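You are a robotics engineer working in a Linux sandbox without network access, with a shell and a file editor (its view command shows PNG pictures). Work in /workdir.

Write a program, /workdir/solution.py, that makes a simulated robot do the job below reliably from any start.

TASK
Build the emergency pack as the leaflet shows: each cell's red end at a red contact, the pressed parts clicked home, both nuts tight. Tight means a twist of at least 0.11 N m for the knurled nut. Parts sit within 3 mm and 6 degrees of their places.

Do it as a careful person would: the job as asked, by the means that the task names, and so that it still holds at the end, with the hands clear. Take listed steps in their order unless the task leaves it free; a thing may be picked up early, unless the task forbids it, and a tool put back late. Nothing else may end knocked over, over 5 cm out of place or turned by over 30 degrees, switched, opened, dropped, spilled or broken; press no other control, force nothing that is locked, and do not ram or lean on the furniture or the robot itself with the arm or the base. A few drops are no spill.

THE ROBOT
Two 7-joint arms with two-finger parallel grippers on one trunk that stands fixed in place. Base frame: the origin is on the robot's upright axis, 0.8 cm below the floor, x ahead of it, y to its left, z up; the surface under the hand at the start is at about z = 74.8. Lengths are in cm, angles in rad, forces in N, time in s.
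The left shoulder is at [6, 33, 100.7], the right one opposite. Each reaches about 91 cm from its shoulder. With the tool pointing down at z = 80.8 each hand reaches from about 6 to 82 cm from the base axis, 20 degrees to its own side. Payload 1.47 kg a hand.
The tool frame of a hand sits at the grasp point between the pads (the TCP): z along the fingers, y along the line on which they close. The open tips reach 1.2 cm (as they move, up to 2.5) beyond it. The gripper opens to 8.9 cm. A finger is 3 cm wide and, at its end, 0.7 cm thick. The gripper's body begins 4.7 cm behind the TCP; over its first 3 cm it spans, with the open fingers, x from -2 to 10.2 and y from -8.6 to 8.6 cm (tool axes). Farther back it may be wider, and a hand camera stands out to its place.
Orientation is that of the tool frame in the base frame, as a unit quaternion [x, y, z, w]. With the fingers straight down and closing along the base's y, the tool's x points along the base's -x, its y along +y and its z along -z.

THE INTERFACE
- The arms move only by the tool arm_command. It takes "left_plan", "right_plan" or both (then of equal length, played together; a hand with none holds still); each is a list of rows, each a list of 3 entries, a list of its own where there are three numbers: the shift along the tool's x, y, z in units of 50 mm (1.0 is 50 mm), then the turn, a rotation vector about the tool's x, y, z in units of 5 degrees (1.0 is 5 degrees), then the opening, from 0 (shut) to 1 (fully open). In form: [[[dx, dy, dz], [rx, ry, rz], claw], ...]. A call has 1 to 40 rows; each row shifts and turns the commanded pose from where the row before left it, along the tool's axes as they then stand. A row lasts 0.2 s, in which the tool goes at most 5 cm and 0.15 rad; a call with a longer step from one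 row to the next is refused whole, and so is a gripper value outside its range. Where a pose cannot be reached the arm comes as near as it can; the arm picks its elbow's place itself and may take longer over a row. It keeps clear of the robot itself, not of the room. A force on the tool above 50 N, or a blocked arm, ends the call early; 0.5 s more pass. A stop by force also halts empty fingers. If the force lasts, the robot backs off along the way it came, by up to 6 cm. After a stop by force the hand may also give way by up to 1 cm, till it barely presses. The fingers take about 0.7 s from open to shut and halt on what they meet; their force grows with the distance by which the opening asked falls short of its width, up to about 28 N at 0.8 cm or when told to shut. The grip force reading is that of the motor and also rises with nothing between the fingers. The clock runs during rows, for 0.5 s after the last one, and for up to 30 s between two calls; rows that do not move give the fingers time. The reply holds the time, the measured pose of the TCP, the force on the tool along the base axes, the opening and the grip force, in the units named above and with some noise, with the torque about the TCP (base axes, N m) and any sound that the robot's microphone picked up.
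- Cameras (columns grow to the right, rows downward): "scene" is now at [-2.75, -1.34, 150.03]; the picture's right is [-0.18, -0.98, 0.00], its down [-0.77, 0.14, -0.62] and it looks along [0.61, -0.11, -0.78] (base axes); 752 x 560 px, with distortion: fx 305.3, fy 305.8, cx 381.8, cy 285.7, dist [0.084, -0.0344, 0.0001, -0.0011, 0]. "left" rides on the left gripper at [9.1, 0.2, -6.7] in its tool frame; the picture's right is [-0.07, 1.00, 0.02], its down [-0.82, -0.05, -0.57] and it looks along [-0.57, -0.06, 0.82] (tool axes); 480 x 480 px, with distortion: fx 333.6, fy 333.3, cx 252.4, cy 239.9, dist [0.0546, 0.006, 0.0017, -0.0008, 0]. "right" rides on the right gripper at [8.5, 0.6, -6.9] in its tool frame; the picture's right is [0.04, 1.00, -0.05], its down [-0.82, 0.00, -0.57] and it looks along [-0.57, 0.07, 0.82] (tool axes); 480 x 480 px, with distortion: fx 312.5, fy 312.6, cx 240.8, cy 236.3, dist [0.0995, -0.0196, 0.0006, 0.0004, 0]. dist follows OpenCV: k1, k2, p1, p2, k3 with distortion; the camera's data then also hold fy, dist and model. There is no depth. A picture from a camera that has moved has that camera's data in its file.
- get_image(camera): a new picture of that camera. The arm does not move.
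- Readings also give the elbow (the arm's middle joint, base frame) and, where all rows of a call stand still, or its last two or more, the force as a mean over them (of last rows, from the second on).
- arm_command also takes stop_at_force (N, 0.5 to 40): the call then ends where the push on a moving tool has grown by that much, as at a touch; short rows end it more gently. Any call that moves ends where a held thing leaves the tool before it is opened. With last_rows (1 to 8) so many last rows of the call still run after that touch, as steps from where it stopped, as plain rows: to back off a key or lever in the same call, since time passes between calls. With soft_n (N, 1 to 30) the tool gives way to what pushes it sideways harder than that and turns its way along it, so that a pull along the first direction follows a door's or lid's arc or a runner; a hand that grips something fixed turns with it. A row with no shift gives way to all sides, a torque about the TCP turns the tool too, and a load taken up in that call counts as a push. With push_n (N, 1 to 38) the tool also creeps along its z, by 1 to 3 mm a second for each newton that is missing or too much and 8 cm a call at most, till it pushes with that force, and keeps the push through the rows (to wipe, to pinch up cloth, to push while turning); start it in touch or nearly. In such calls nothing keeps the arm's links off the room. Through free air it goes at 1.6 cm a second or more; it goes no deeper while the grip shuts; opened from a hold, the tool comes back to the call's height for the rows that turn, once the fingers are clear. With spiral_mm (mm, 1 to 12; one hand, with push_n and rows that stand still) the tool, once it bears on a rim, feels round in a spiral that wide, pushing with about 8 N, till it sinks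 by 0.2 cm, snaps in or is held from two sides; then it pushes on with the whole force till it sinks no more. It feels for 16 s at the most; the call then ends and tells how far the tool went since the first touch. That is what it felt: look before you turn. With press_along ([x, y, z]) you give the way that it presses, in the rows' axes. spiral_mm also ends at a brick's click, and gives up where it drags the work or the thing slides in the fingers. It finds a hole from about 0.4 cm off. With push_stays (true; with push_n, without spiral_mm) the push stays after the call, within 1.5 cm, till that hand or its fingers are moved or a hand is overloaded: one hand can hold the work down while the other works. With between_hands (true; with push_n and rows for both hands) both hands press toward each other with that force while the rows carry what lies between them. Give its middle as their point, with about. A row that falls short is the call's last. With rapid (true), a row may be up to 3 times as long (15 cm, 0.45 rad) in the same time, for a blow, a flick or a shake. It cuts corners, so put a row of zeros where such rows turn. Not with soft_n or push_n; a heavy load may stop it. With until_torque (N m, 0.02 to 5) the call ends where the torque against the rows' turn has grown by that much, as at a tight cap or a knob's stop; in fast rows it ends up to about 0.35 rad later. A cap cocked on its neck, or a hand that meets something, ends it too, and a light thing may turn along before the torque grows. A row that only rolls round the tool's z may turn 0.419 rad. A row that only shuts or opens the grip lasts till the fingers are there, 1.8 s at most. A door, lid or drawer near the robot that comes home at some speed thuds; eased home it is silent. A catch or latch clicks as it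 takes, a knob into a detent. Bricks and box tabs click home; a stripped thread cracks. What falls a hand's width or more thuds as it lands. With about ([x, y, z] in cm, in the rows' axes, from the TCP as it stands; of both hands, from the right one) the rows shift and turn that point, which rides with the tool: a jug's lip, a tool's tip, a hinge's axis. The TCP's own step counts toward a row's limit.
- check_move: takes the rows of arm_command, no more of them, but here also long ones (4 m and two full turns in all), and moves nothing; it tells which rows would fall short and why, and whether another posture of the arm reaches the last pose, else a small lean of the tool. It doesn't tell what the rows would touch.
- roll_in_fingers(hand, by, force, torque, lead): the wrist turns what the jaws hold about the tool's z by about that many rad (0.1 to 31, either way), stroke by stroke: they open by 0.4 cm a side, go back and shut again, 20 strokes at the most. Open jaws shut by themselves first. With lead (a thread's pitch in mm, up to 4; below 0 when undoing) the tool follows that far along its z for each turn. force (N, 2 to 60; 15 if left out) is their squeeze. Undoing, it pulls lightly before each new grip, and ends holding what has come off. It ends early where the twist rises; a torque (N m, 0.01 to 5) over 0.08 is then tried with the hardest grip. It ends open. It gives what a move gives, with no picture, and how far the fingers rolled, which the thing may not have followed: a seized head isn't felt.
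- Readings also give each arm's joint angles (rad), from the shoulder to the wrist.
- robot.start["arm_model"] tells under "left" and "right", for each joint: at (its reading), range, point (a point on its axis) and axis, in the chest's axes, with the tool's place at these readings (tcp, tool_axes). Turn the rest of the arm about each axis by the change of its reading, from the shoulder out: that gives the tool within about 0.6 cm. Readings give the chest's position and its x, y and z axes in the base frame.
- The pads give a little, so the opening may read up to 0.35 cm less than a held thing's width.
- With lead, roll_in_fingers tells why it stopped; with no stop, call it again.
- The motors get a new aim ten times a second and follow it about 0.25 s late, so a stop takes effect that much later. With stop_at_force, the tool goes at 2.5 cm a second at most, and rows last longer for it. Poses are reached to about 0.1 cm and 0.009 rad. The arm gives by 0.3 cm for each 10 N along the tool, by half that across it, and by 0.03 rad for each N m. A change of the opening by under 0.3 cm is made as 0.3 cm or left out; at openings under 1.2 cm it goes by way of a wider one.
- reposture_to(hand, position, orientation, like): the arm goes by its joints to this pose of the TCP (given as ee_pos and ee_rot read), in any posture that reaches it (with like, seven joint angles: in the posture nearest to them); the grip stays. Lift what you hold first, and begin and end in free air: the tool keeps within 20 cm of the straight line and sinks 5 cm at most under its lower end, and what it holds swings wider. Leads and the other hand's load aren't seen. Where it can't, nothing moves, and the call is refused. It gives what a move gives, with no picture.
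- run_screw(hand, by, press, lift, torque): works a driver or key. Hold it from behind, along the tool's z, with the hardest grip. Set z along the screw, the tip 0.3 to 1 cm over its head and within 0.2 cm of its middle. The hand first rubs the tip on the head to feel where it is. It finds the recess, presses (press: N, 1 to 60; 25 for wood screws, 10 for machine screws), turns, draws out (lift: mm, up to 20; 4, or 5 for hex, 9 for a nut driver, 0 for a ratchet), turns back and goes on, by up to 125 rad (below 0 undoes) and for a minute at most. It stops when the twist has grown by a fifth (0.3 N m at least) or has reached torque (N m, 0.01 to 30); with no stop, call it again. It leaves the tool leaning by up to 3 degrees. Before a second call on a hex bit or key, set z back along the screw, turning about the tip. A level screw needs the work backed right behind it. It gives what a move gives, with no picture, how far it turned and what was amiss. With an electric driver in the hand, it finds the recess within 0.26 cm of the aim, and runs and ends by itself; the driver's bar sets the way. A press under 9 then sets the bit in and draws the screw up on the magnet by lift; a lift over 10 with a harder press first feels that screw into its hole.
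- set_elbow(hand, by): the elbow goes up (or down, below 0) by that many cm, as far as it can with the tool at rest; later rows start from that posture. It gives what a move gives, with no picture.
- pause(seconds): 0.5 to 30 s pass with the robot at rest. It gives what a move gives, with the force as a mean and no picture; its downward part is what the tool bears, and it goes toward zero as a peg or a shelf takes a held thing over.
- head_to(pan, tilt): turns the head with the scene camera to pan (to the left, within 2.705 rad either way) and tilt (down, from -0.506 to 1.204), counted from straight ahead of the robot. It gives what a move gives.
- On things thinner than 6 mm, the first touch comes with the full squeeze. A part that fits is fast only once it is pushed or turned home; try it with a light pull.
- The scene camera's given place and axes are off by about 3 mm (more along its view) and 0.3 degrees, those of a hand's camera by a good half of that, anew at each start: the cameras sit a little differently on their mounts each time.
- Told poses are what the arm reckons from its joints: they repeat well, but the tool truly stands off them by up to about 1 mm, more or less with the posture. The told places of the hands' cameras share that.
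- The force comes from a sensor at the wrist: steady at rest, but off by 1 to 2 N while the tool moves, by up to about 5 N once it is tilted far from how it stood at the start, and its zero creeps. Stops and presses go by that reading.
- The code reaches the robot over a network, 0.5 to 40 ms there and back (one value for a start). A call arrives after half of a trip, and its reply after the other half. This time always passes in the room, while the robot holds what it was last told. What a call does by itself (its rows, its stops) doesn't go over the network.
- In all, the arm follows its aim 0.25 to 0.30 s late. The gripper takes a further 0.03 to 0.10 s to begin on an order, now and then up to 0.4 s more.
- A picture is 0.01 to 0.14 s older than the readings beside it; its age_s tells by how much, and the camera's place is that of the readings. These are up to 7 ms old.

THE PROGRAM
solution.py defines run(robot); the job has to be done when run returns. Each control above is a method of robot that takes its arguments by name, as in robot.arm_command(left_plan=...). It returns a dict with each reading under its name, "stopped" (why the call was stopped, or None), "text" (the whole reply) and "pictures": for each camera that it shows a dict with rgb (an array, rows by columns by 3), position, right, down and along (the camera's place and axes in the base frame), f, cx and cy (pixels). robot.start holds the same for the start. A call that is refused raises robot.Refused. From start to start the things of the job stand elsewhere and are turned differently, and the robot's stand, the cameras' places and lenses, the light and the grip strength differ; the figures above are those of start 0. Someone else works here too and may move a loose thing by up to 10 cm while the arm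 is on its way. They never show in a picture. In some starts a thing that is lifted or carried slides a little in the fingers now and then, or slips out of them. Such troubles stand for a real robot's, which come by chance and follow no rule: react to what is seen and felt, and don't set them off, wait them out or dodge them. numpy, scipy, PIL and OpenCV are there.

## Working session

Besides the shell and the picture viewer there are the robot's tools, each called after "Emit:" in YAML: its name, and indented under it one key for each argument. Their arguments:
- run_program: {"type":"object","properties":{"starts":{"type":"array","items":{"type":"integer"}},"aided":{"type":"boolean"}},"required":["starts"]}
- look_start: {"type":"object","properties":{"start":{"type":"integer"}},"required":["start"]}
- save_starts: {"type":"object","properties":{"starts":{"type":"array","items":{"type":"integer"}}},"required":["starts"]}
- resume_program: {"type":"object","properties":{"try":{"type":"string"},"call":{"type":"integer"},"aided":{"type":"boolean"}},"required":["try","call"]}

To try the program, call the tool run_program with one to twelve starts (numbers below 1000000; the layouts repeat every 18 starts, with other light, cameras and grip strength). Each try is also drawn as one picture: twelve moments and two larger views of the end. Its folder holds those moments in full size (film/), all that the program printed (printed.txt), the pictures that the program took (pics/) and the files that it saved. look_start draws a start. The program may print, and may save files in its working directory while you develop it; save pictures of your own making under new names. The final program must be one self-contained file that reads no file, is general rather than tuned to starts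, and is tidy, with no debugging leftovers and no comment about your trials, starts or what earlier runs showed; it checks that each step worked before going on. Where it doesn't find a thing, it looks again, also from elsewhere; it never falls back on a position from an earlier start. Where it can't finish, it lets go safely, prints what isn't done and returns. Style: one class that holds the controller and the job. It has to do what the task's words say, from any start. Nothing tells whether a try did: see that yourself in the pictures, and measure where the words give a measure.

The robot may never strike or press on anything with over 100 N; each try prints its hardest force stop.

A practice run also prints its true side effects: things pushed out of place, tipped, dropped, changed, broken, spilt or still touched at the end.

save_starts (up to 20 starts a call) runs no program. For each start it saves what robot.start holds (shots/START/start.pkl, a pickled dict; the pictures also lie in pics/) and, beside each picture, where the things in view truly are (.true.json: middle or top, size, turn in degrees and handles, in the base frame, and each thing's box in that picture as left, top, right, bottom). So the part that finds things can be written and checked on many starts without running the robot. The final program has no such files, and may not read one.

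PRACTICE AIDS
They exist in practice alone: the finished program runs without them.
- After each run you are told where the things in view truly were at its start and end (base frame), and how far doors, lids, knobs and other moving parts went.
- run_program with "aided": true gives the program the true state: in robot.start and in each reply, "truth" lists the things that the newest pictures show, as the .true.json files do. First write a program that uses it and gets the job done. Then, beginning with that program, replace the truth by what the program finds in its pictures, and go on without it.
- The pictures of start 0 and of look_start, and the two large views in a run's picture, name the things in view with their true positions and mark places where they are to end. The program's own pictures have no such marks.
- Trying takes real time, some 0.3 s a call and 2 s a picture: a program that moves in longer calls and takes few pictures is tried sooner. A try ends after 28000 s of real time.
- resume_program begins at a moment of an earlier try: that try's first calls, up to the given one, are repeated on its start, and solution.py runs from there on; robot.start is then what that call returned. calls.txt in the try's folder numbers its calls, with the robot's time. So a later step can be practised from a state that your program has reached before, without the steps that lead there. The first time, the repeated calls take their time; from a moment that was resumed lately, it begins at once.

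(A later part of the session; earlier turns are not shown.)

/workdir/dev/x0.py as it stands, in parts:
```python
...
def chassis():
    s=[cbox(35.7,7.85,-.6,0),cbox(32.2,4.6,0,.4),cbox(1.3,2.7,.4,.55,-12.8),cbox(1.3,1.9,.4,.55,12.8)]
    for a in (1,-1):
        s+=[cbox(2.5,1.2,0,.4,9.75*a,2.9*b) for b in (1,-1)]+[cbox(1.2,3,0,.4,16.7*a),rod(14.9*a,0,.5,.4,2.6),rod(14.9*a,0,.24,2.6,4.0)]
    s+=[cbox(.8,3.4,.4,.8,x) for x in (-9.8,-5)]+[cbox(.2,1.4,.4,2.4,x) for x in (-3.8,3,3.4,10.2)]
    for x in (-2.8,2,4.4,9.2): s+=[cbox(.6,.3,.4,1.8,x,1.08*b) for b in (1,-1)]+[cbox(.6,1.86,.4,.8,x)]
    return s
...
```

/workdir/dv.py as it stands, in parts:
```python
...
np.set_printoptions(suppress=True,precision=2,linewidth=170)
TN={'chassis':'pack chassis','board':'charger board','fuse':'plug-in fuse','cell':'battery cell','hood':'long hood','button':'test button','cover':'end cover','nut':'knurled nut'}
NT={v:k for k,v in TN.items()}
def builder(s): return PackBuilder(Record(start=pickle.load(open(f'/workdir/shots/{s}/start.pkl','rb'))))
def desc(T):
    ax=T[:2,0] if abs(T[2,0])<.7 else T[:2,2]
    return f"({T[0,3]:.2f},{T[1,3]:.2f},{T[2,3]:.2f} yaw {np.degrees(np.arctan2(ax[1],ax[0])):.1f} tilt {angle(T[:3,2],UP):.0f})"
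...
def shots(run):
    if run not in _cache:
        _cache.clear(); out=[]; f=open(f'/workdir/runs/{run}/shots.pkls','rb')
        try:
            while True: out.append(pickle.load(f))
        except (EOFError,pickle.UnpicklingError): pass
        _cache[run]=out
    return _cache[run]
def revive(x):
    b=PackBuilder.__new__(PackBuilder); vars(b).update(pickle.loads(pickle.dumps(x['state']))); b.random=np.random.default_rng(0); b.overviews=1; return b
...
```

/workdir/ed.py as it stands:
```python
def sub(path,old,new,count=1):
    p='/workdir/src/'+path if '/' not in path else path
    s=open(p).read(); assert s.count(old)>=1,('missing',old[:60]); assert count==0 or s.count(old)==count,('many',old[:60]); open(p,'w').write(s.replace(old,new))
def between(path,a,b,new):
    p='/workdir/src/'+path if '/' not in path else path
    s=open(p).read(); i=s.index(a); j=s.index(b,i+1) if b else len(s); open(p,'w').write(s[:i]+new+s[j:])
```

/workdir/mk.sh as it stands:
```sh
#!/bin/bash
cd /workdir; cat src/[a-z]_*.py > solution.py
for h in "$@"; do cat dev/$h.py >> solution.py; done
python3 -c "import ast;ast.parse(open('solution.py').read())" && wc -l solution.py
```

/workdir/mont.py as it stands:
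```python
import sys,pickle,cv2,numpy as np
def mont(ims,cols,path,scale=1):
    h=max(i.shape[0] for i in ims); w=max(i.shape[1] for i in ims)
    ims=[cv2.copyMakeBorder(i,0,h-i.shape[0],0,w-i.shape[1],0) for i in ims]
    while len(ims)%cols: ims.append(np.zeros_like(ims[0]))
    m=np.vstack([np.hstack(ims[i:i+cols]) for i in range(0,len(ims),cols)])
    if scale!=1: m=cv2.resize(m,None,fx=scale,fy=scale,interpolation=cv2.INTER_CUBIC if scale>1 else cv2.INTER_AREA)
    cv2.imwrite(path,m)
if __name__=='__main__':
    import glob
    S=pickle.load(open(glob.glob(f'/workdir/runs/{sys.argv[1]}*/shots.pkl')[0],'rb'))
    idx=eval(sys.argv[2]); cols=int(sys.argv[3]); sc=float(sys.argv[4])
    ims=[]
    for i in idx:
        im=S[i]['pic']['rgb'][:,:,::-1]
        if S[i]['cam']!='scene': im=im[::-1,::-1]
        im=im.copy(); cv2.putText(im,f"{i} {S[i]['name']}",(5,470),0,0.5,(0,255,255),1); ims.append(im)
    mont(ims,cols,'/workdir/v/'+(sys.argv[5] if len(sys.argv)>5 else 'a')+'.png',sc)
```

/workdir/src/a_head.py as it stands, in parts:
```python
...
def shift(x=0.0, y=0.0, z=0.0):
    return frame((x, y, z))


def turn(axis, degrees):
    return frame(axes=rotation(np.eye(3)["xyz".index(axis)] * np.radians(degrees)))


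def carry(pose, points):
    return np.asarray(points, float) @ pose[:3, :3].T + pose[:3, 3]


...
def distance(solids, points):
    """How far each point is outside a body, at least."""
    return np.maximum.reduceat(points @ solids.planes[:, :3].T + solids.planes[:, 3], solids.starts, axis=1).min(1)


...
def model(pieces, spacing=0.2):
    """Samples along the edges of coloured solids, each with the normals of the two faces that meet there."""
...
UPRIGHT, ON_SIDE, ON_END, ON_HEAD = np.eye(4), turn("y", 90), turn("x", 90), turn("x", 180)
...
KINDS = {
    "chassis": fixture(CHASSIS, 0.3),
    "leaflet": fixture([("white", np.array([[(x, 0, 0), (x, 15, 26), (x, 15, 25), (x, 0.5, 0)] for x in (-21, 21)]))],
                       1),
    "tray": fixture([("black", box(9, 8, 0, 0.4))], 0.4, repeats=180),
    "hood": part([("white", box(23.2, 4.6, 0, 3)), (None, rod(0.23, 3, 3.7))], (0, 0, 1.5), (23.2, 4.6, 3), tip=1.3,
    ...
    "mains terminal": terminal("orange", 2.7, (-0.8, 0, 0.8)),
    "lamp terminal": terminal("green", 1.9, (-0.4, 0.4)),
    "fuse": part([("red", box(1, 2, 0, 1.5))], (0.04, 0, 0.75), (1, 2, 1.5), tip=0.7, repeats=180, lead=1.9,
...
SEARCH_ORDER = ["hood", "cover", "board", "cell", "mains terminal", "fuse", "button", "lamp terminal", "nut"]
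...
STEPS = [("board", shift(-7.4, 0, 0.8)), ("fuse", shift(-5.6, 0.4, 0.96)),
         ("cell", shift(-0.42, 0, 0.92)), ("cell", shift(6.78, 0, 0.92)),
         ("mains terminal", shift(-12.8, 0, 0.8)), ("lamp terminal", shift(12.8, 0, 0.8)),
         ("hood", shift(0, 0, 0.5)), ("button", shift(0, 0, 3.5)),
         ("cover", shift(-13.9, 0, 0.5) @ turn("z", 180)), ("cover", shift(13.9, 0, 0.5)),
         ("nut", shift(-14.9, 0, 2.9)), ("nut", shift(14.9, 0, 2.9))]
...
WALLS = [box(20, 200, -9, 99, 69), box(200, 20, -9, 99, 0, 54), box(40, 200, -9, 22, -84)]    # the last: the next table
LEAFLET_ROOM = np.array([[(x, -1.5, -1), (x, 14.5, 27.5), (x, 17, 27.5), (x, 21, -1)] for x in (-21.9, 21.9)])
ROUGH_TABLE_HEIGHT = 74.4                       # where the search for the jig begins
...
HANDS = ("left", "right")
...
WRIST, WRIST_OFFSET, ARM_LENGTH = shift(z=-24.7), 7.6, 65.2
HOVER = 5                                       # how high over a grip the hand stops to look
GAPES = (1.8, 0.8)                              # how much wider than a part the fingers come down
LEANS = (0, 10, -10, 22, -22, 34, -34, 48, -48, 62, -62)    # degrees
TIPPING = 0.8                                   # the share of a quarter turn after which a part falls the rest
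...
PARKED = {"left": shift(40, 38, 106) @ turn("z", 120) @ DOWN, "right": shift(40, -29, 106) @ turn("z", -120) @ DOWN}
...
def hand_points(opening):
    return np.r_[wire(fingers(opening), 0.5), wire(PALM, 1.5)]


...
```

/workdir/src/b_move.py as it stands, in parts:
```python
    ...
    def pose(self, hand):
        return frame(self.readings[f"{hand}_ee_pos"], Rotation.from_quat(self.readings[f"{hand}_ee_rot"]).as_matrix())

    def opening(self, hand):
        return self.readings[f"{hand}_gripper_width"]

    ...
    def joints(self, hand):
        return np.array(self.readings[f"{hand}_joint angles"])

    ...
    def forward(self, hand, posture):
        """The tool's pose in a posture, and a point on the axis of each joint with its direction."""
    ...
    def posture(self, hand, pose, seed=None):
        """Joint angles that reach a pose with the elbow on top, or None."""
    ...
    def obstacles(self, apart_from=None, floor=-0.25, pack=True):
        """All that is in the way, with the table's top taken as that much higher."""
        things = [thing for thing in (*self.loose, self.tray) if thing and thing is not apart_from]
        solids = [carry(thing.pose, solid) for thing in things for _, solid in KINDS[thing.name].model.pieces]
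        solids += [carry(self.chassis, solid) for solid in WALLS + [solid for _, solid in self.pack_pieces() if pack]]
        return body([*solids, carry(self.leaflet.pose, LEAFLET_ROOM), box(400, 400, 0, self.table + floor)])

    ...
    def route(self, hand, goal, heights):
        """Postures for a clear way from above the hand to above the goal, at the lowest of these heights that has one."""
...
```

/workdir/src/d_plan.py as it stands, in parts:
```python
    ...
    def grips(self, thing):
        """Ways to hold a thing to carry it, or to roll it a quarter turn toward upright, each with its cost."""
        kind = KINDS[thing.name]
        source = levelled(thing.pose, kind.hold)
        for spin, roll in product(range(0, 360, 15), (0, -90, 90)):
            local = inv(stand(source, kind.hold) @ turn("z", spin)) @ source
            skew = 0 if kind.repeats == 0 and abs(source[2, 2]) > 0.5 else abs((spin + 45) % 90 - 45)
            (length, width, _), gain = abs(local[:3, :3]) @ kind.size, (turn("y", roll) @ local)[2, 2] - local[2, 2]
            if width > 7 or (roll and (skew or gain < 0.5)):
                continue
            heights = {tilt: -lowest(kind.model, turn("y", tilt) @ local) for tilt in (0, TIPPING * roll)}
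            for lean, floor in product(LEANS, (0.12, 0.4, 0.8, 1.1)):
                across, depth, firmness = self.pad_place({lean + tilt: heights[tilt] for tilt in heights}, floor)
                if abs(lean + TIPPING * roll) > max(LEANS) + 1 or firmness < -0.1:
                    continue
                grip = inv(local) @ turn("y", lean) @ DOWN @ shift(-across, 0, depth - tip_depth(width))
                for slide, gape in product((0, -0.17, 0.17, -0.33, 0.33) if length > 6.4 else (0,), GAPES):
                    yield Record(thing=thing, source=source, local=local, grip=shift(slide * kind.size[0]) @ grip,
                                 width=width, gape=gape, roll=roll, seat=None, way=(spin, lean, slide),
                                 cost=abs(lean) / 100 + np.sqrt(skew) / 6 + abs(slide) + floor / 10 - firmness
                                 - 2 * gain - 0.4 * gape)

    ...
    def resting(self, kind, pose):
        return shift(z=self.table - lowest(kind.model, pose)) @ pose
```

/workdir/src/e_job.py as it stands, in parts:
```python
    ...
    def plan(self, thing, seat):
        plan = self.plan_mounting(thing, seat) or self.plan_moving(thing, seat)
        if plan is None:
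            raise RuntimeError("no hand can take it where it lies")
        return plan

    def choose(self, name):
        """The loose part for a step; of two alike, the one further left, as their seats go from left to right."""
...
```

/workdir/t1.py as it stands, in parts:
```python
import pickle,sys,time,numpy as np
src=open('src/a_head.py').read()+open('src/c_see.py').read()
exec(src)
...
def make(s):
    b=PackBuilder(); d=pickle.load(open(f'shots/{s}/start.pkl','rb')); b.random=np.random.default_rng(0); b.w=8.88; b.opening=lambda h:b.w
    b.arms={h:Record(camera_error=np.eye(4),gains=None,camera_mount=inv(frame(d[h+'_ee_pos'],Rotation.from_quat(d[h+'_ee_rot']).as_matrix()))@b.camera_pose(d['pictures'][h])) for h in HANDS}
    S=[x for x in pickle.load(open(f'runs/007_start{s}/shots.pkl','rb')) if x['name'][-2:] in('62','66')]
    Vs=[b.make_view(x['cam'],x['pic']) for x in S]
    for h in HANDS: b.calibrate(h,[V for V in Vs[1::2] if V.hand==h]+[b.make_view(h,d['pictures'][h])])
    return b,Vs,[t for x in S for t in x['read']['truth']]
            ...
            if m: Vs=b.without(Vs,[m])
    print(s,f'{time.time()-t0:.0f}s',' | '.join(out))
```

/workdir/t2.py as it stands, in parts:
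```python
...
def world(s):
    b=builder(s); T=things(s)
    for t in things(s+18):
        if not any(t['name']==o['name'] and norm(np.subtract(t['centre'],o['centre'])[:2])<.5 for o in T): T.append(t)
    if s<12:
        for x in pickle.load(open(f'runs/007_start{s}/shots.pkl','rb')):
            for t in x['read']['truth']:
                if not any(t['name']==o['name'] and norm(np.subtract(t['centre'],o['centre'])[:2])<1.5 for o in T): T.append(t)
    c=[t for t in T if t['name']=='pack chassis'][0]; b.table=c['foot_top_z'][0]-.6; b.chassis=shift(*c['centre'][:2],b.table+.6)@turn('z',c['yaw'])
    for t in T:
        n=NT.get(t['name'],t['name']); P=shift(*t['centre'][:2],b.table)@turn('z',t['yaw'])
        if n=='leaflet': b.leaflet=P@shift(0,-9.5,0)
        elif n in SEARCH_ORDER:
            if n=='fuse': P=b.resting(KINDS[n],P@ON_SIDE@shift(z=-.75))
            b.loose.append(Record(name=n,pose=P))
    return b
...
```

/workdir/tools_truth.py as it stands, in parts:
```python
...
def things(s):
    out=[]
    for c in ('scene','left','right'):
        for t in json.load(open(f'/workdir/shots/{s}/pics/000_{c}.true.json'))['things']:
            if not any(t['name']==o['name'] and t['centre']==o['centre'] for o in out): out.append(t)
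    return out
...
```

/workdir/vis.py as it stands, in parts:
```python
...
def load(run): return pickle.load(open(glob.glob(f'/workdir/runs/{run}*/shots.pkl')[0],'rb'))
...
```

View /workdir/v/a.png

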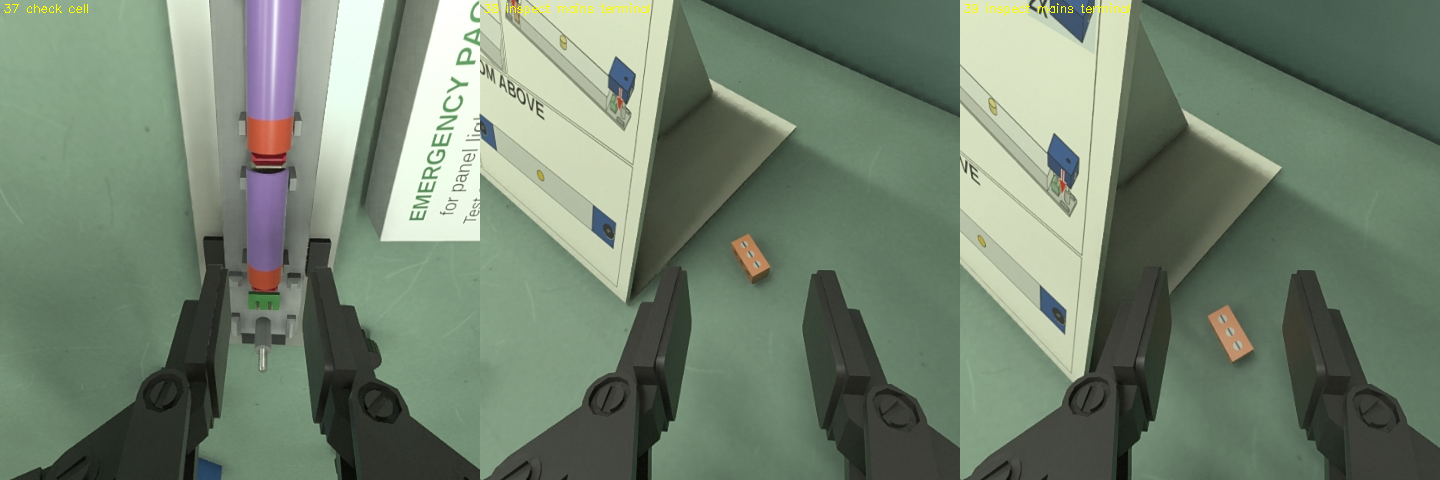

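```bash
cd /workdir && cat > t6.py <<'E'
from dv import *
x=shots('016_start11')[39]; b=revive(x)
th=[t for t in b.loose if t.name=='mains terminal'][0]; print(desc(th.pose), desc(b.leaflet.pose), b.joints('right'))
th.pose=shift(91.74,-18.83,b.table)@turn('z',163.6)
print(carry(inv(b.leaflet.pose),th.pose[:3,3]))
ob=b.obstacles(th); arm=b.arms['right']; print(arm.limits)
import dv
dv.LEANS=tuple(range(-70,71,4))
seen=set()
for p in b.grips(th):
    if p.gape!=0.8 or p.way in seen: continue
    seen.add(p.way)
    tool=p.source@p.grip
    X,Y,Z=carry(inv(tool@WRIST),arm.points[0]); r=np.hypot(np.hypot(X,Y)-WRIST_OFFSET,Z)
    if r<66.5:
        q=b.posture('right',tool); pts=np.r_[hand_points(round(p.width+.8,1))]
        print(p.way,'r %.1f'%r,q,'clear %.2f'%distance(ob,carry(tool,pts)).min(),'self %.2f'%distance(KINDS[th.name].model.body,carry(p.grip,pts)).min(),'self wide %.2f'%distance(KINDS[th.name].model.body,carry(p.grip,hand_points(round(p.width+1.8,1)))).min(),'cost %.2f'%p.cost, 'w %.1f'%p.width)
E
python3 t6.py
```

```text
(90.95,-19.21,76.11 yaw -17.4 tilt 0) (82.23,5.82,75.18 yaw -84.7 tilt 0) [ 0.07  1.25 -0.02  0.8   1.41  0.61 -1.71]
[25.42  7.21 -0.52]
[[-3.05 -2.02 -3.05 -0.05 -3.05 -1.66 -3.05]
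 [ 3.05  2.06  3.05  3.16  3.05  3.11  3.05]]
(0, 42, 0) r 66.2 None clear -4.58 self 0.40 self wide 0.90 cost -0.32 w 2.7
(0, 46, 0) r 65.5 None clear -4.38 self 0.40 self wide 0.90 cost -0.28 w 2.7
(0, 50, 0) r 64.8 None clear -4.40 self 0.40 self wide 0.90 cost -0.24 w 2.7
(0, 54, 0) r 64.3 [ 0.21  1.47  0.    0.55 -1.06  0.46  1.32] clear -4.38 self 0.40 self wide 0.90 cost -0.21 w 2.7
(0, 58, 0) r 63.9 [ 0.21  1.44  0.    0.62 -1.28  0.43  1.53] clear -4.38 self 0.40 self wide 0.90 cost -0.17 w 2.7
(0, 62, 0) r 63.7 [ 0.21  1.43  0.    0.65 -1.49  0.44  1.73] clear -4.45 self 0.40 self wide 0.90 cost -0.13 w 2.7
(0, 66, 0) r 63.5 [ 0.22  1.42  0.    0.67 -1.68  0.46  1.91] clear -4.45 self 0.40 self wide 0.90 cost -0.09 w 2.7
(0, 70, 0) r 63.3 [ 0.23  1.41  0.    0.71 -1.85  0.5   2.08] clear -4.51 self 0.40 self wide 0.90 cost -0.07 w 2.7
(15, 38, 0) r 66.1 None clear -3.93 self 0.34 self wide 0.73 cost 0.28 w 2.9
(15, 42, 0) r 65.1 None clear -3.93 self 0.34 self wide 0.73 cost 0.33 w 2.9
(15, 46, 0) r 64.4 [ 0.17  1.44  0.    0.62 -0.45  0.32  0.57] clear -3.89 self 0.33 self wide 0.73 cost 0.37 w 2.9
(15, 50, 0) r 63.8 [ 0.15  1.41  0.    0.71 -0.69  0.21  0.79] clear -3.72 self 0.32 self wide 0.72 cost 0.40 w 2.9
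(15, 54, 0) r 63.4 [ 0.13  1.41  0.    0.72 -0.99  0.15  1.07] clear -3.49 self 0.31 self wide 0.72 cost 0.44 w 2.9
(15, 58, 0) r 63.1 [ 0.11  1.42  0.    0.69 -1.32  0.12  1.39] clear -3.30 self 0.31 self wide 0.73 cost 0.48 w 2.9
(15, 62, 0) r 63.0 [ 0.11  1.43  0.    0.64 -1.66  0.12  1.72] clear -3.21 self 0.31 self wide 0.74 cost 0.52 w 2.9
(15, 66, 0) r 63.0 None clear -3.23 self 0.31 self wide 0.74 cost 0.56 w 2.9
(15, 70, 0) r 62.9 None clear -3.13 self 0.34 self wide 0.73 cost 0.58 w 2.9
(30, 38, 0) r 65.9 None clear -2.93 self 0.30 self wide 0.69 cost 0.55 w 3.0
(30, 42, 0) r 65.0 None clear -2.64 self 0.31 self wide 0.68 cost 0.59 w 3.0
(30, 46, 0) r 64.2 [ 0.17  1.42  0.    0.68  0.21  0.25 -0.25] clear -2.43 self 0.31 self wide 0.66 cost 0.63 w 3.0
(30, 50, 0) r 63.6 [ 0.18  1.39  0.    0.77  0.37  0.11 -0.41] clear -2.18 self 0.30 self wide 0.68 cost 0.67 w 3.0
(30, 54, 0) r 63.2 [ 0.21  1.4   0.    0.77  0.69  0.03 -0.71] clear -1.96 self 0.32 self wide 0.67 cost 0.71 w 3.0
(30, 58, 0) r 63.1 None clear -1.82 self 0.33 self wide 0.69 cost 0.75 w 3.0
(30, 62, 0) r 63.1 None clear -1.69 self 0.33 self wide 0.69 cost 0.79 w 3.0
(30, 66, 0) r 63.2 [ 0.09  1.51  0.    0.76 -0.46 -0.32  0.38] clear -1.78 self 0.32 self wide 0.68 cost 0.83 w 3.0
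(30, 70, 0) r 63.4 [ 0.1   1.56  0.    0.74 -0.35 -0.4   0.27] clear -1.80 self 0.31 self wide 0.67 cost 0.85 w 3.0
(45, 42, 0) r 65.6 None clear -1.41 self 0.34 self wide 0.64 cost 0.80 w 2.8
(45, 46, 0) r 64.9 None clear -1.22 self 0.34 self wide 0.64 cost 0.84 w 2.8
(45, 50, 0) r 64.2 [ 0.15  1.44  0.    0.61  0.83  0.37 -1.03] clear -1.08 self 0.31 self wide 0.63 cost 0.88 w 2.8
(45, 54, 0) r 63.8 [ 0.16  1.42  0.    0.66  1.09  0.31 -1.27] clear -0.90 self 0.28 self wide 0.63 cost 0.91 w 2.8
(45, 58, 0) r 63.4 [ 0.16  1.41  0.    0.68  1.35  0.29 -1.52] clear -0.73 self 0.28 self wide 0.63 cost 0.95 w 2.8
(45, 62, 0) r 63.2 [ 0.16  1.4   0.    0.69  1.6   0.3  -1.76] clear -0.59 self 0.28 self wide 0.64 cost 0.99 w 2.8
(45, 66, 0) r 63.0 [ 0.15  1.4   0.    0.7   1.83  0.33 -1.99] clear -0.52 self 0.28 self wide 0.65 cost 1.03 w 2.8
(45, 70, 0) r 62.8 [ 0.13  1.38  0.    0.74  2.04  0.38 -2.2 ] clear -0.55 self 0.30 self wide 0.67 cost 1.05 w 2.8
(60, 50, 0) r 66.0 None clear -0.67 self 0.34 self wide 0.67 cost 0.67 w 2.5
(60, 54, 0) r 65.5 None clear -0.09 self 0.35 self wide 0.67 cost 0.71 w 2.5
(60, 58, 0) r 65.1 None clear 0.36 self 0.34 self wide 0.67 cost 0.75 w 2.5
(60, 62, 0) r 64.8 None clear 0.39 self 0.32 self wide 0.68 cost 0.79 w 2.5
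(60, 66, 0) r 64.6 None clear 0.39 self 0.31 self wide 0.69 cost 0.83 w 2.5
(60, 70, 0) r 64.4 None clear -0.06 self 0.36 self wide 0.68 cost 0.85 w 2.5
(165, -70, 0) r 65.8 None clear -6.19 self 0.34 self wide 0.73 cost 0.58 w 2.9
(165, -66, 0) r 66.0 None clear -5.51 self 0.31 self wide 0.74 cost 0.56 w 2.9
(165, -62, 0) r 66.1 None clear -4.92 self 0.31 self wide 0.74 cost 0.52 w 2.9
(165, -58, 0) r 66.4 None clear -4.87 self 0.31 self wide 0.73 cost 0.48 w 2.9
(180, -70, 0) r 63.3 [ 0.23  1.41  0.    0.71 -1.85  0.5  -1.06] clear -6.19 self 0.40 self wide 0.90 cost -0.07 w 2.7
(180, -66, 0) r 63.5 [ 0.22  1.42  0.    0.67 -1.68  0.46 -1.23] clear -5.50 self 0.40 self wide 0.90 cost -0.09 w 2.7
(180, -62, 0) r 63.7 [ 0.21  1.43  0.    0.65 -1.49  0.44 -1.41] clear -4.79 self 0.40 self wide 0.90 cost -0.13 w 2.7
(180, -58, 0) r 63.9 [ 0.21  1.44  0.    0.62 -1.28  0.43 -1.61] clear -4.38 self 0.40 self wide 0.90 cost -0.17 w 2.7
(180, -54, 0) r 64.3 [ 0.21  1.47  0.    0.55 -1.06  0.46 -1.82] clear -4.38 self 0.40 self wide 0.90 cost -0.21 w 2.7
(180, -50, 0) r 64.8 None clear -4.40 self 0.40 self wide 0.90 cost -0.24 w 2.7
(180, -46, 0) r 65.5 None clear -4.38 self 0.40 self wide 0.90 cost -0.28 w 2.7
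(180, -42, 0) r 66.2 None clear -4.58 self 0.40 self wide 0.90 cost -0.32 w 2.7
(195, -70, 0) r 62.9 None clear -6.19 self 0.34 self wide 0.73 cost 0.58 w 2.9
(195, -66, 0) r 63.0 None clear -5.51 self 0.31 self wide 0.74 cost 0.56 w 2.9
(195, -62, 0) r 63.0 [ 0.11  1.43  0.    0.64 -1.66  0.12 -1.42] clear -4.79 self 0.31 self wide 0.74 cost 0.52 w 2.9
(195, -58, 0) r 63.1 [ 0.11  1.42  0.    0.69 -1.32  0.12 -1.75] clear -4.05 self 0.31 self wide 0.73 cost 0.48 w 2.9
(195, -54, 0) r 63.4 [ 0.13  1.41  0.    0.72 -0.98  0.15 -2.07] clear -3.49 self 0.31 self wide 0.72 cost 0.44 w 2.9
(195, -50, 0) r 63.8 [ 0.15  1.41  0.    0.71 -0.69  0.21 -2.35] clear -3.72 self 0.32 self wide 0.72 cost 0.40 w 2.9
(195, -46, 0) r 64.4 [ 0.17  1.44  0.    0.62 -0.45  0.32 -2.57] clear -3.89 self 0.33 self wide 0.73 cost 0.37 w 2.9
(195, -42, 0) r 65.1 None clear -3.93 self 0.34 self wide 0.73 cost 0.33 w 2.9
(195, -38, 0) r 66.1 None clear -3.93 self 0.34 self wide 0.73 cost 0.28 w 2.9
(210, -70, 0) r 63.4 [ 0.1   1.56  0.    0.74 -0.35 -0.4  -2.87] clear -6.19 self 0.31 self wide 0.67 cost 0.85 w 3.0
(210, -66, 0) r 63.2 [ 0.08  1.51  0.    0.76 -0.46 -0.32 -2.76] clear -5.51 self 0.32 self wide 0.68 cost 0.83 w 3.0
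(210, -62, 0) r 63.1 None clear -4.79 self 0.33 self wide 0.69 cost 0.79 w 3.0
(210, -58, 0) r 63.1 None clear -4.05 self 0.33 self wide 0.69 cost 0.75 w 3.0
(210, -54, 0) r 63.2 [0.21 1.4  0.   0.77 0.69 0.03 2.44] clear -3.29 self 0.32 self wide 0.67 cost 0.71 w 3.0
(210, -50, 0) r 63.6 [0.18 1.39 0.   0.77 0.37 0.11 2.74] clear -2.52 self 0.30 self wide 0.68 cost 0.67 w 3.0
(210, -46, 0) r 64.2 None clear -2.43 self 0.31 self wide 0.66 cost 0.63 w 3.0
(210, -42, 0) r 65.0 None clear -2.64 self 0.31 self wide 0.68 cost 0.59 w 3.0
(210, -38, 0) r 65.9 None clear -2.93 self 0.30 self wide 0.69 cost 0.55 w 3.0
(225, -70, 0) r 62.8 [0.13 1.38 0.   0.74 2.04 0.38 0.94] clear -6.19 self 0.30 self wide 0.67 cost 1.05 w 2.8
(225, -66, 0) r 63.0 [0.15 1.4  0.   0.7  1.83 0.33 1.15] clear -5.51 self 0.28 self wide 0.65 cost 1.03 w 2.8
(225, -62, 0) r 63.2 [0.16 1.4  0.   0.69 1.6  0.3  1.38] clear -4.79 self 0.28 self wide 0.64 cost 0.99 w 2.8
(225, -58, 0) r 63.4 [0.16 1.41 0.   0.68 1.34 0.29 1.62] clear -4.05 self 0.28 self wide 0.63 cost 0.95 w 2.8
(225, -54, 0) r 63.8 [0.16 1.42 0.   0.66 1.09 0.31 1.87] clear -3.29 self 0.28 self wide 0.63 cost 0.91 w 2.8
(225, -50, 0) r 64.2 [0.15 1.44 0.   0.6  0.83 0.37 2.11] clear -2.51 self 0.31 self wide 0.63 cost 0.88 w 2.8
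(225, -46, 0) r 64.9 None clear -1.72 self 0.34 self wide 0.64 cost 0.84 w 2.8
(225, -42, 0) r 65.6 None clear -1.41 self 0.34 self wide 0.64 cost 0.80 w 2.8
(240, -70, 0) r 64.4 None clear -6.19 self 0.36 self wide 0.68 cost 0.85 w 2.5
(240, -66, 0) r 64.6 None clear -5.50 self 0.31 self wide 0.69 cost 0.83 w 2.5
(240, -62, 0) r 64.8 None clear -4.78 self 0.32 self wide 0.68 cost 0.79 w 2.5
(240, -58, 0) r 65.1 None clear -4.04 self 0.34 self wide 0.67 cost 0.75 w 2.5
(240, -54, 0) r 65.5 None clear -3.28 self 0.35 self wide 0.67 cost 0.71 w 2.5
(240, -50, 0) r 66.0 None clear -2.50 self 0.34 self wide 0.67 cost 0.67 w 2.5
(345, 58, 0) r 66.4 None clear -4.87 self 0.31 self wide 0.73 cost 0.48 w 2.9
(345, 62, 0) r 66.1 None clear -4.92 self 0.31 self wide 0.74 cost 0.52 w 2.9
(345, 66, 0) r 66.0 None clear -5.08 self 0.31 self wide 0.74 cost 0.56 w 2.9
(345, 70, 0) r 65.8 None clear -5.11 self 0.34 self wide 0.73 cost 0.58 w 2.9
```

```bash
cd /workdir && cat > t7.py <<'E'
from dv import *
for run in sys.argv[1:]:
    w=pickle.load(open(f'runs/{run}/world1.pkl','rb')); S=shots(run)
    t=[t for x in S[:8] for t in x['truth'] if t['name']=='leaflet'][0]
    print(run,carry(inv(w['leaflet'].pose),t['centre']),desc(w['leaflet'].pose),t['yaw'],t['size'] if 'size' in t else t, '%.2f'%w['leaflet'].score)
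E
python3 t7.py 015_start7 016_start1 016_start2 016_start11 016_start12; cat > t8.py <<'E'
from t2 import *
import matplotlib
E
python3 -c "import matplotlib" ; cat tools_truth.py
```

```text
015_start7 [ 0.09  9.54 12.83] (80.95,-8.53,75.28 yaw -77.8 tilt 0) -78.0 [42.0, 19.3, 26.5] 0.93
016_start1 [ 0.01  9.57 12.78] (83.53,3.49,73.92 yaw -101.3 tilt 0) -101.0 [42.0, 19.3, 26.5] 0.88
016_start2 [-0.27  9.64 12.62] (79.37,9.21,74.88 yaw -90.1 tilt 0) -90.0 [42.0, 19.3, 26.5] 0.85
016_start11 [-0.03  9.51 12.72] (82.23,5.82,75.18 yaw -84.7 tilt 0) -84.0 [42.0, 19.3, 26.5] 0.71
016_start12 [ 0.03  9.5  13.32] (83.78,-6.36,73.98 yaw -97.0 tilt 0) -97.0 [42.0, 19.3, 26.5] 0.80
import json,sys
def things(s):
    out=[]
    for c in ('scene','left','right'):
        for t in json.load(open(f'/workdir/shots/{s}/pics/000_{c}.true.json'))['things']:
            if not any(t['name']==o['name'] and t['centre']==o['centre'] for o in out): out.append(t)
    return out
if __name__=='__main__':
  for s in range(18):
    print('--',s)
    for t in sorted(things(s),key=lambda t:t['name']):
        print('  ',t['name'][:8].ljust(8),t['centre'],t['size'] if s<2 else '',t['yaw'],t['tilt'],t['foot_top_z'],{k:v for k,v in t.items() if k not in ('name','centre','size','yaw','tilt','foot_top_z','box')} or '')Traceback (most recent call last):
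  File "<string>", line 1, in <module>
    import matplotlib
ModuleNotFoundError: No module named 'matplotlib'
```

```bash
cd /workdir && python3 - <<'E'
from ed import *
sub('./t2.py',"b.leaflet=P@shift(0,-9.5,0)","b.leaflet=Record(name='leaflet',pose=P@shift(0,-9.55,0))")
E
cat > t8.py <<'E'
from t2 import *
im=np.full((700,1300,3),255,np.uint8)
col={'hood':(90,90,90),'cover':(255,0,0),'board':(255,200,0),'cell':(200,0,160),'mains terminal':(0,140,255),'fuse':(0,0,255),'button':(0,200,220),'lamp terminal':(0,170,0),'nut':(0,0,0)}
px=lambda p:tuple(np.round((650+10*p[0],330-10*p[1])).astype(int))
for s in range(18):
    b=world(s); C=inv(b.chassis); print(s,len(b.loose),end='; ')
    for t in b.loose:
        for _,so in KINDS[t.name].model.pieces[:1]:
            cv2.polylines(im,[cv2.convexHull(np.array([px(p) for p in carry(C@t.pose,so.reshape(-1,3))]))],True,col[t.name],1)
        cv2.putText(im,str(s),px((C@t.pose)[:3,3]),0,.35,col[t.name])
    cv2.line(im,px(carry(C@b.leaflet.pose,(-21,0,0))),px(carry(C@b.leaflet.pose,(21,0,0))),(160,160,160))
cv2.rectangle(im,px((-17.8,-3.9)),px((17.8,3.9)),(0,0,0),2)
cv2.imwrite('v/a.png',im)
E
python3 t8.py
```

```text
0 12; 1 12; 2 12; 3 12; 4 12; 5 24; 6 12; 7 12; 8 12; 9 12; 10 12; 11 12; 12 12; Traceback (most recent call last):
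  File "/workdir/t8.py", line 11, in <module>
    cv2.line(im,px(carry(C@b.leaflet.pose,(-21,0,0))),px(carry(C@b.leaflet.pose,(21,0,0))),(160,160,160))
                           ^^^^^^^^^^^^^^
AttributeError: 'NoneType' object has no attribute 'pose'
```

View /workdir/v/a.png

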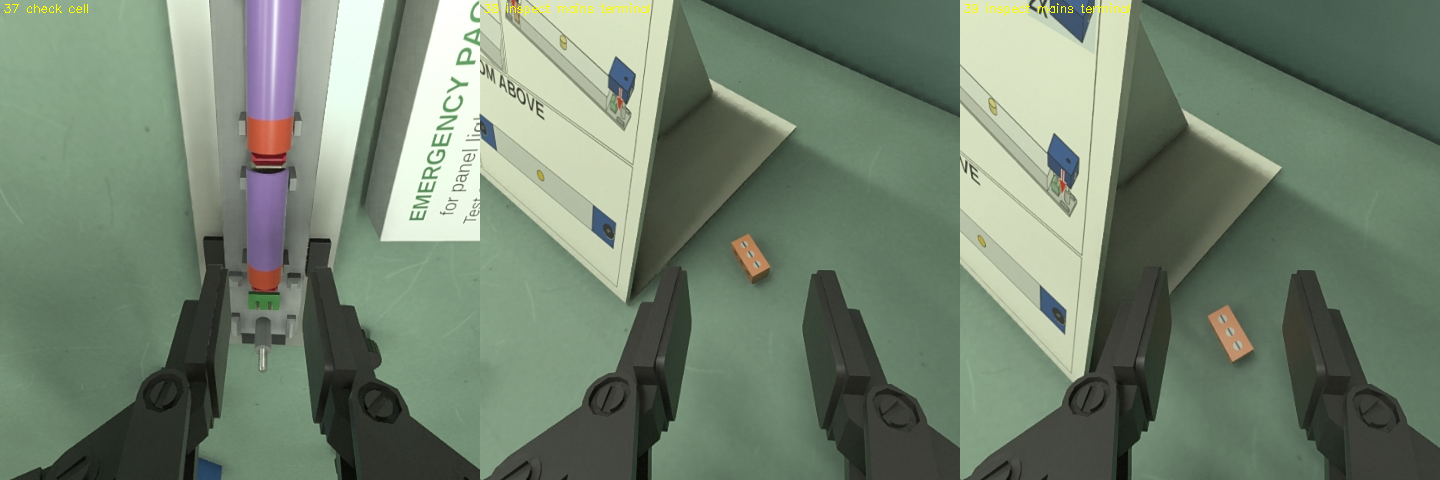

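```bash
cd /workdir && python3 - <<'E'
from ed import *
sub('./t2.py',"""    for t in things(s+18):
        if not any""","""    for t in things((s+18)%36) if s%18!=5 else []:
        if not any""")
sub('./t8.py',"for s in range(18)","for s in [*range(18),23]")
sub('./t8.py',"    cv2.line(","    if b.leaflet: cv2.line(")
E
python3 t8.py && python3 -c "
from tools_truth import *
for s in (5,23): print([(t['name'][:6],t['centre'][:2]) for t in things(s)])"
```

```text
0 12; 1 12; 2 12; 3 12; 4 12; 5 12; 6 12; 7 12; 8 12; 9 12; 10 12; 11 12; 12 12; 13 12; 14 12; 15 12; 16 12; 17 12; 23 12; [('end co', [48.4, -21.6]), ('end co', [61.1, -43.3]), ('charge', [46.9, 16.3]), ('plug-i', [66.9, -31.6]), ('batter', [54.4, 24.7]), ('batter', [64.2, 22.4]), ('mains ', [74.8, 20.4]), ('lamp t', [82.0, -32.9]), ('long h', [69.7, 1.2]), ('test b', [80.0, 14.2]), ('knurle', [75.1, -13.1]), ('knurle', [71.7, -27.7]), ('pack c', [62.2, -4.4])]
[('end co', [49.3, -11.7]), ('end co', [62.0, -33.4]), ('charge', [47.8, 26.3]), ('plug-i', [67.8, -21.6]), ('batter', [55.4, 34.6]), ('batter', [65.1, 32.4]), ('mains ', [75.8, 30.3]), ('lamp t', [82.9, -23.0]), ('long h', [70.6, 11.2]), ('test b', [81.0, 24.2]), ('knurle', [76.0, -3.2]), ('knurle', [72.6, -17.7]), ('pack c', [63.1, 5.6])]
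```

View /workdir/v/a.png

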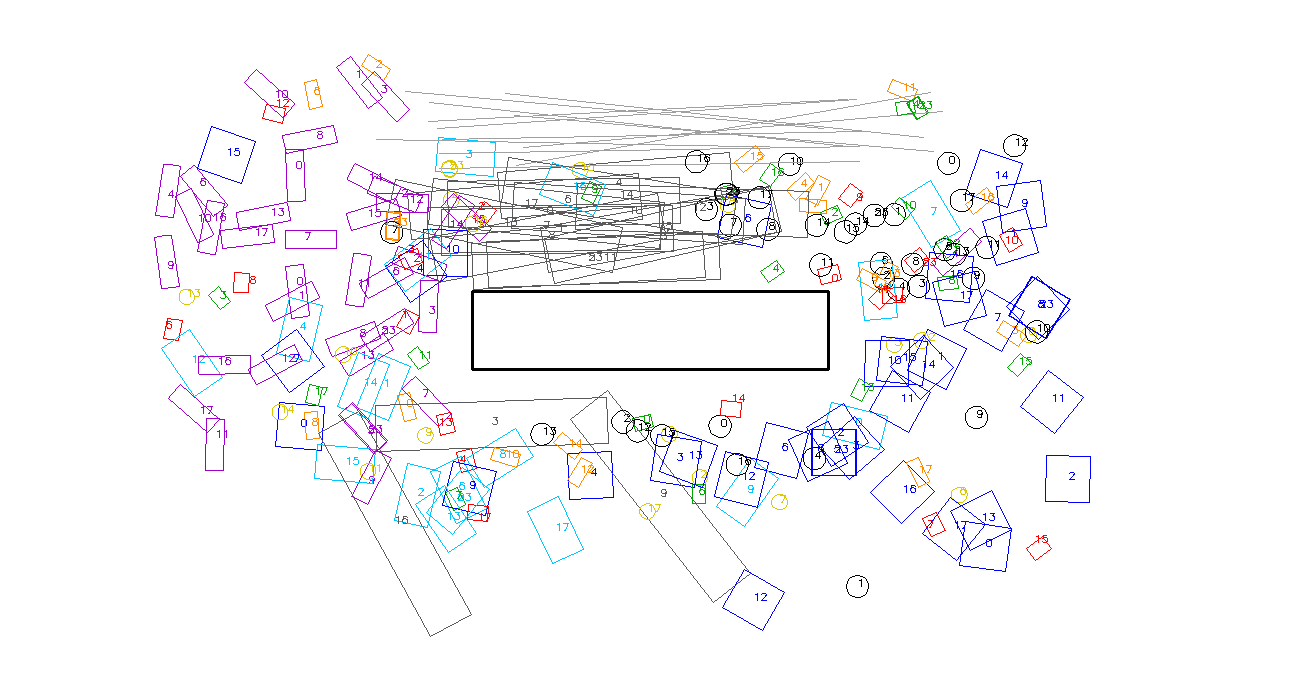

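```bash
cd /workdir && python3 - <<'E'
from ed import *
sub('a_head.py',"LEAFLET_ROOM = np.array([[(x, -1.5, -1), (x, 14.5, 27.5), (x, 17, 27.5), (x, 21, -1)] for x in (-21.9, 21.9)])","LEAFLET_ROOM = np.array([[(x, -1.2, -1), (x, 15.2, 27.5), (x, 17, 27.5), (x, 21, -1)] for x in (-21.4, 21.4)])")
sub('a_head.py',"LEANS = (0, 10, -10, 22, -22, 34, -34, 48, -48, 62, -62)    # degrees","LEANS = (0, 10, -10, 22, -22, 34, -34, 45, -45, 54, -54, 62, -62)    # degrees")
sub('d_plan.py',"product(range(0, 360, 15), (0, -90, 90))","product(np.arange(0, 360, 7.5), (0, -90, 90))")
E
cat > t2.py <<'E'
from dv import *
from tools_truth import things
def world(s):
    b=builder(s); T=things(s)
    for t in things((s+18)%36) if s%18!=5 else []:
        if not any(t['name']==o['name'] and norm(np.subtract(t['centre'],o['centre'])[:2])<.5 for o in T): T.append(t)
    if s<12:
        for x in pickle.load(open(f'runs/007_start{s}/shots.pkl','rb')):
            for t in x['read']['truth']:
                if not any(t['name']==o['name'] and norm(np.subtract(t['centre'],o['centre'])[:2])<1.5 for o in T): T.append(t)
    c=[t for t in T if t['name']=='pack chassis'][0]; b.table=c['foot_top_z'][0]-.6; b.chassis=shift(*c['centre'][:2],b.table+.6)@turn('z',c['yaw'])
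    b.leaflet=Record(name='leaflet',pose=b.chassis@shift(0,21,-.6))
    for t in T:
        n=NT.get(t['name'],t['name']); P=shift(*t['centre'][:2],b.table)@turn('z',t['yaw'])
        if n=='leaflet': b.leaflet=Record(name='leaflet',pose=P@shift(0,-9.55,0))
        elif n in SEARCH_ORDER:
            if n=='fuse': P=b.resting(KINDS[n],P@ON_SIDE@shift(z=-.75))
            b.loose.append(Record(name=n,pose=P,score=.9))
    return b
def simulate(b):
    out=[]; ok=True
    def put(h,P):
        q=b.posture(h,P); b.arms[h].aim=P
        if q is not None: b.readings[h+'_joint angles']=q
    for h in HANDS: put(h,PARKED[h])
    def go(h,P):
        try: st=b.route(h,P,(11,15,21,29)); r=f"{b.forward(h,st[-1])[0][2,3]-b.table:.0f}"+'t'*(len(st)>2)
        except RuntimeError: r='NOWAY'
        put(h,P); return r
    for name,seat in STEPS:
        th=b.choose(name); o=name[:4]+':'
        for k in range(6):
            try: p=b.plan(th,seat)
            except RuntimeError: o+='FAIL'+desc(th.pose); ok=False; break
            put(*[(h,PARKED[h]) for h in HANDS if h!=p.hand][0]); b.readings[p.hand+'_gripper_width']=p.width+p.gape
            r1=go(p.hand,shift(z=HOVER)@p.source@p.grip); b.arms[p.hand].load=p
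            r2=go(p.hand,shift(z=HOVER)@(p.goal if p.seat is None else b.chassis@seat)@p.grip); b.arms[p.hand].load=None
            o+=('' if p.thing is th else '<'+p.thing.name[:4]+'>')+p.hand[0].upper()+('n' if p.gape<1 else '')+(f'[{r1},{r2}]' if 't' in r1+r2 or 'N' in r1+r2 or max(int(r1),int(r2))>16 else ''); ok&='N' not in r1+r2
            if p.seat is not None: break
            o+=f"({abs((p.way[0]+45)%90-45):.0f},{p.way[1]}{',s'*(p.way[2]!=0)})"; p.thing.pose=p.result
        else: o+='LOOP'; ok=False
        b.loose=[t for t in b.loose if t is not th]; b.mounted.append((name,seat))
        if len(o)>6: out.append(o)
    return ok,' '.join(out)
if __name__=='__main__':
  for s in eval(sys.argv[1]):
    t0=time.time(); ok,r=simulate(world(s)); print(s,f'{time.time()-t0:.0f}s',ok,r,flush=True)
E
(python3 t2.py "range(0,9)" > /tmp/a.txt 2>&1 &  python3 t2.py "[*range(9,18),23]" > /tmp/b.txt 2>&1; wait; cat /tmp/a.txt /tmp/b.txt)
```

```text
0 14s True fuse:R[11,11t](0,-10)L cell:L(0,0)R
1 26s True fuse:L[11,11t](0,-10)L cell:L(22,54)R main:R(0,0)L lamp:R(0,22)R cove:R(0,0)L
2 24s True fuse:L[11,11t](0,-10)L main:L[11t,11t](0,45)L lamp:R(0,0)R
3 15s True boar:L(0,45)L fuse:L[11,11t](0,-10)L cell:L(0,45)L main:R(0,0)L lamp:L(0,0)R butt:R(8,0)L nut:L(22,22)L
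4 23s True fuse:L(0,-10)L main:R(0,0)L lamp:R(0,-10)R hood:L(0,22)R
5 23s True fuse:R[11,11t](0,-10)R cell:L(0,0)R lamp:R(0,-22)R butt:L(8,-22)R nut:R(22,0)L
6 18s True fuse:L[11,11t](0,-10)L main:L[11t,11t](15,54)L hood:L(0,-10)L cove:R(0,10)L nut:R(8,0)L
7 13s True fuse:R[11,11t](0,-10)L main:R(0,0)L
8 20s True fuse:L[11,11t](0,-10)L cell:L(0,-22)R cell:L(0,0)R lamp:Rn hood:L(0,-10)L butt:R(15,-10)R nut:R(38,0)L
9 19s True fuse:R(0,22)R[11,11t](0,-10)L main:R(0,0)L lamp:L(0,22)R nut:R(8,0)L
10 19s True boar:R(0,0)L fuse:R(0,0)L[11,11t](0,-10)L[11t,11] cell:L[11t,11](0,22)L lamp:R(0,-10)R nut:R(38,-22)L
11 26s True fuse:R[11,11t](0,-10)L cell:L(0,0)R main:R(38,62)L lamp:L(0,0)R cove:R(0,0)L nut:R(22,0)L
12 11s True fuse:L(0,62)L cell:L(0,0)R cell:L(0,10)R
13 10s True fuse:L[11,11t](0,-10)R cell:L(0,0)R main:R(0,0)L
14 16s True fuse:L[11,11t](0,-10)L[11t,11] lamp:R(0,54)R nut:R(45,0)L
15 15s True fuse:L[11,11t](0,-10)L[11t,11] main:L(0,22)L
16 16s True fuse:Rn(0,-10)L main:R(0,0)L lamp:R(0,-22)R nut:L(30,-10)L
17 20s True fuse:L[11,11t](0,-10)L[11t,11] cell:L(0,0)R main:R(0,0)L lamp:L(0,0)R cove:R(0,0)L nut:R(8,-10)L nut:R(0,-10)R
23 23s True fuse:R[11,11t](0,-10)L lamp:R(0,-22)R butt:L(0,-10)L nut:R(30,10)L
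```

```bash
cd /workdir && ./mk.sh harness
```

```text
1283 solution.py
```

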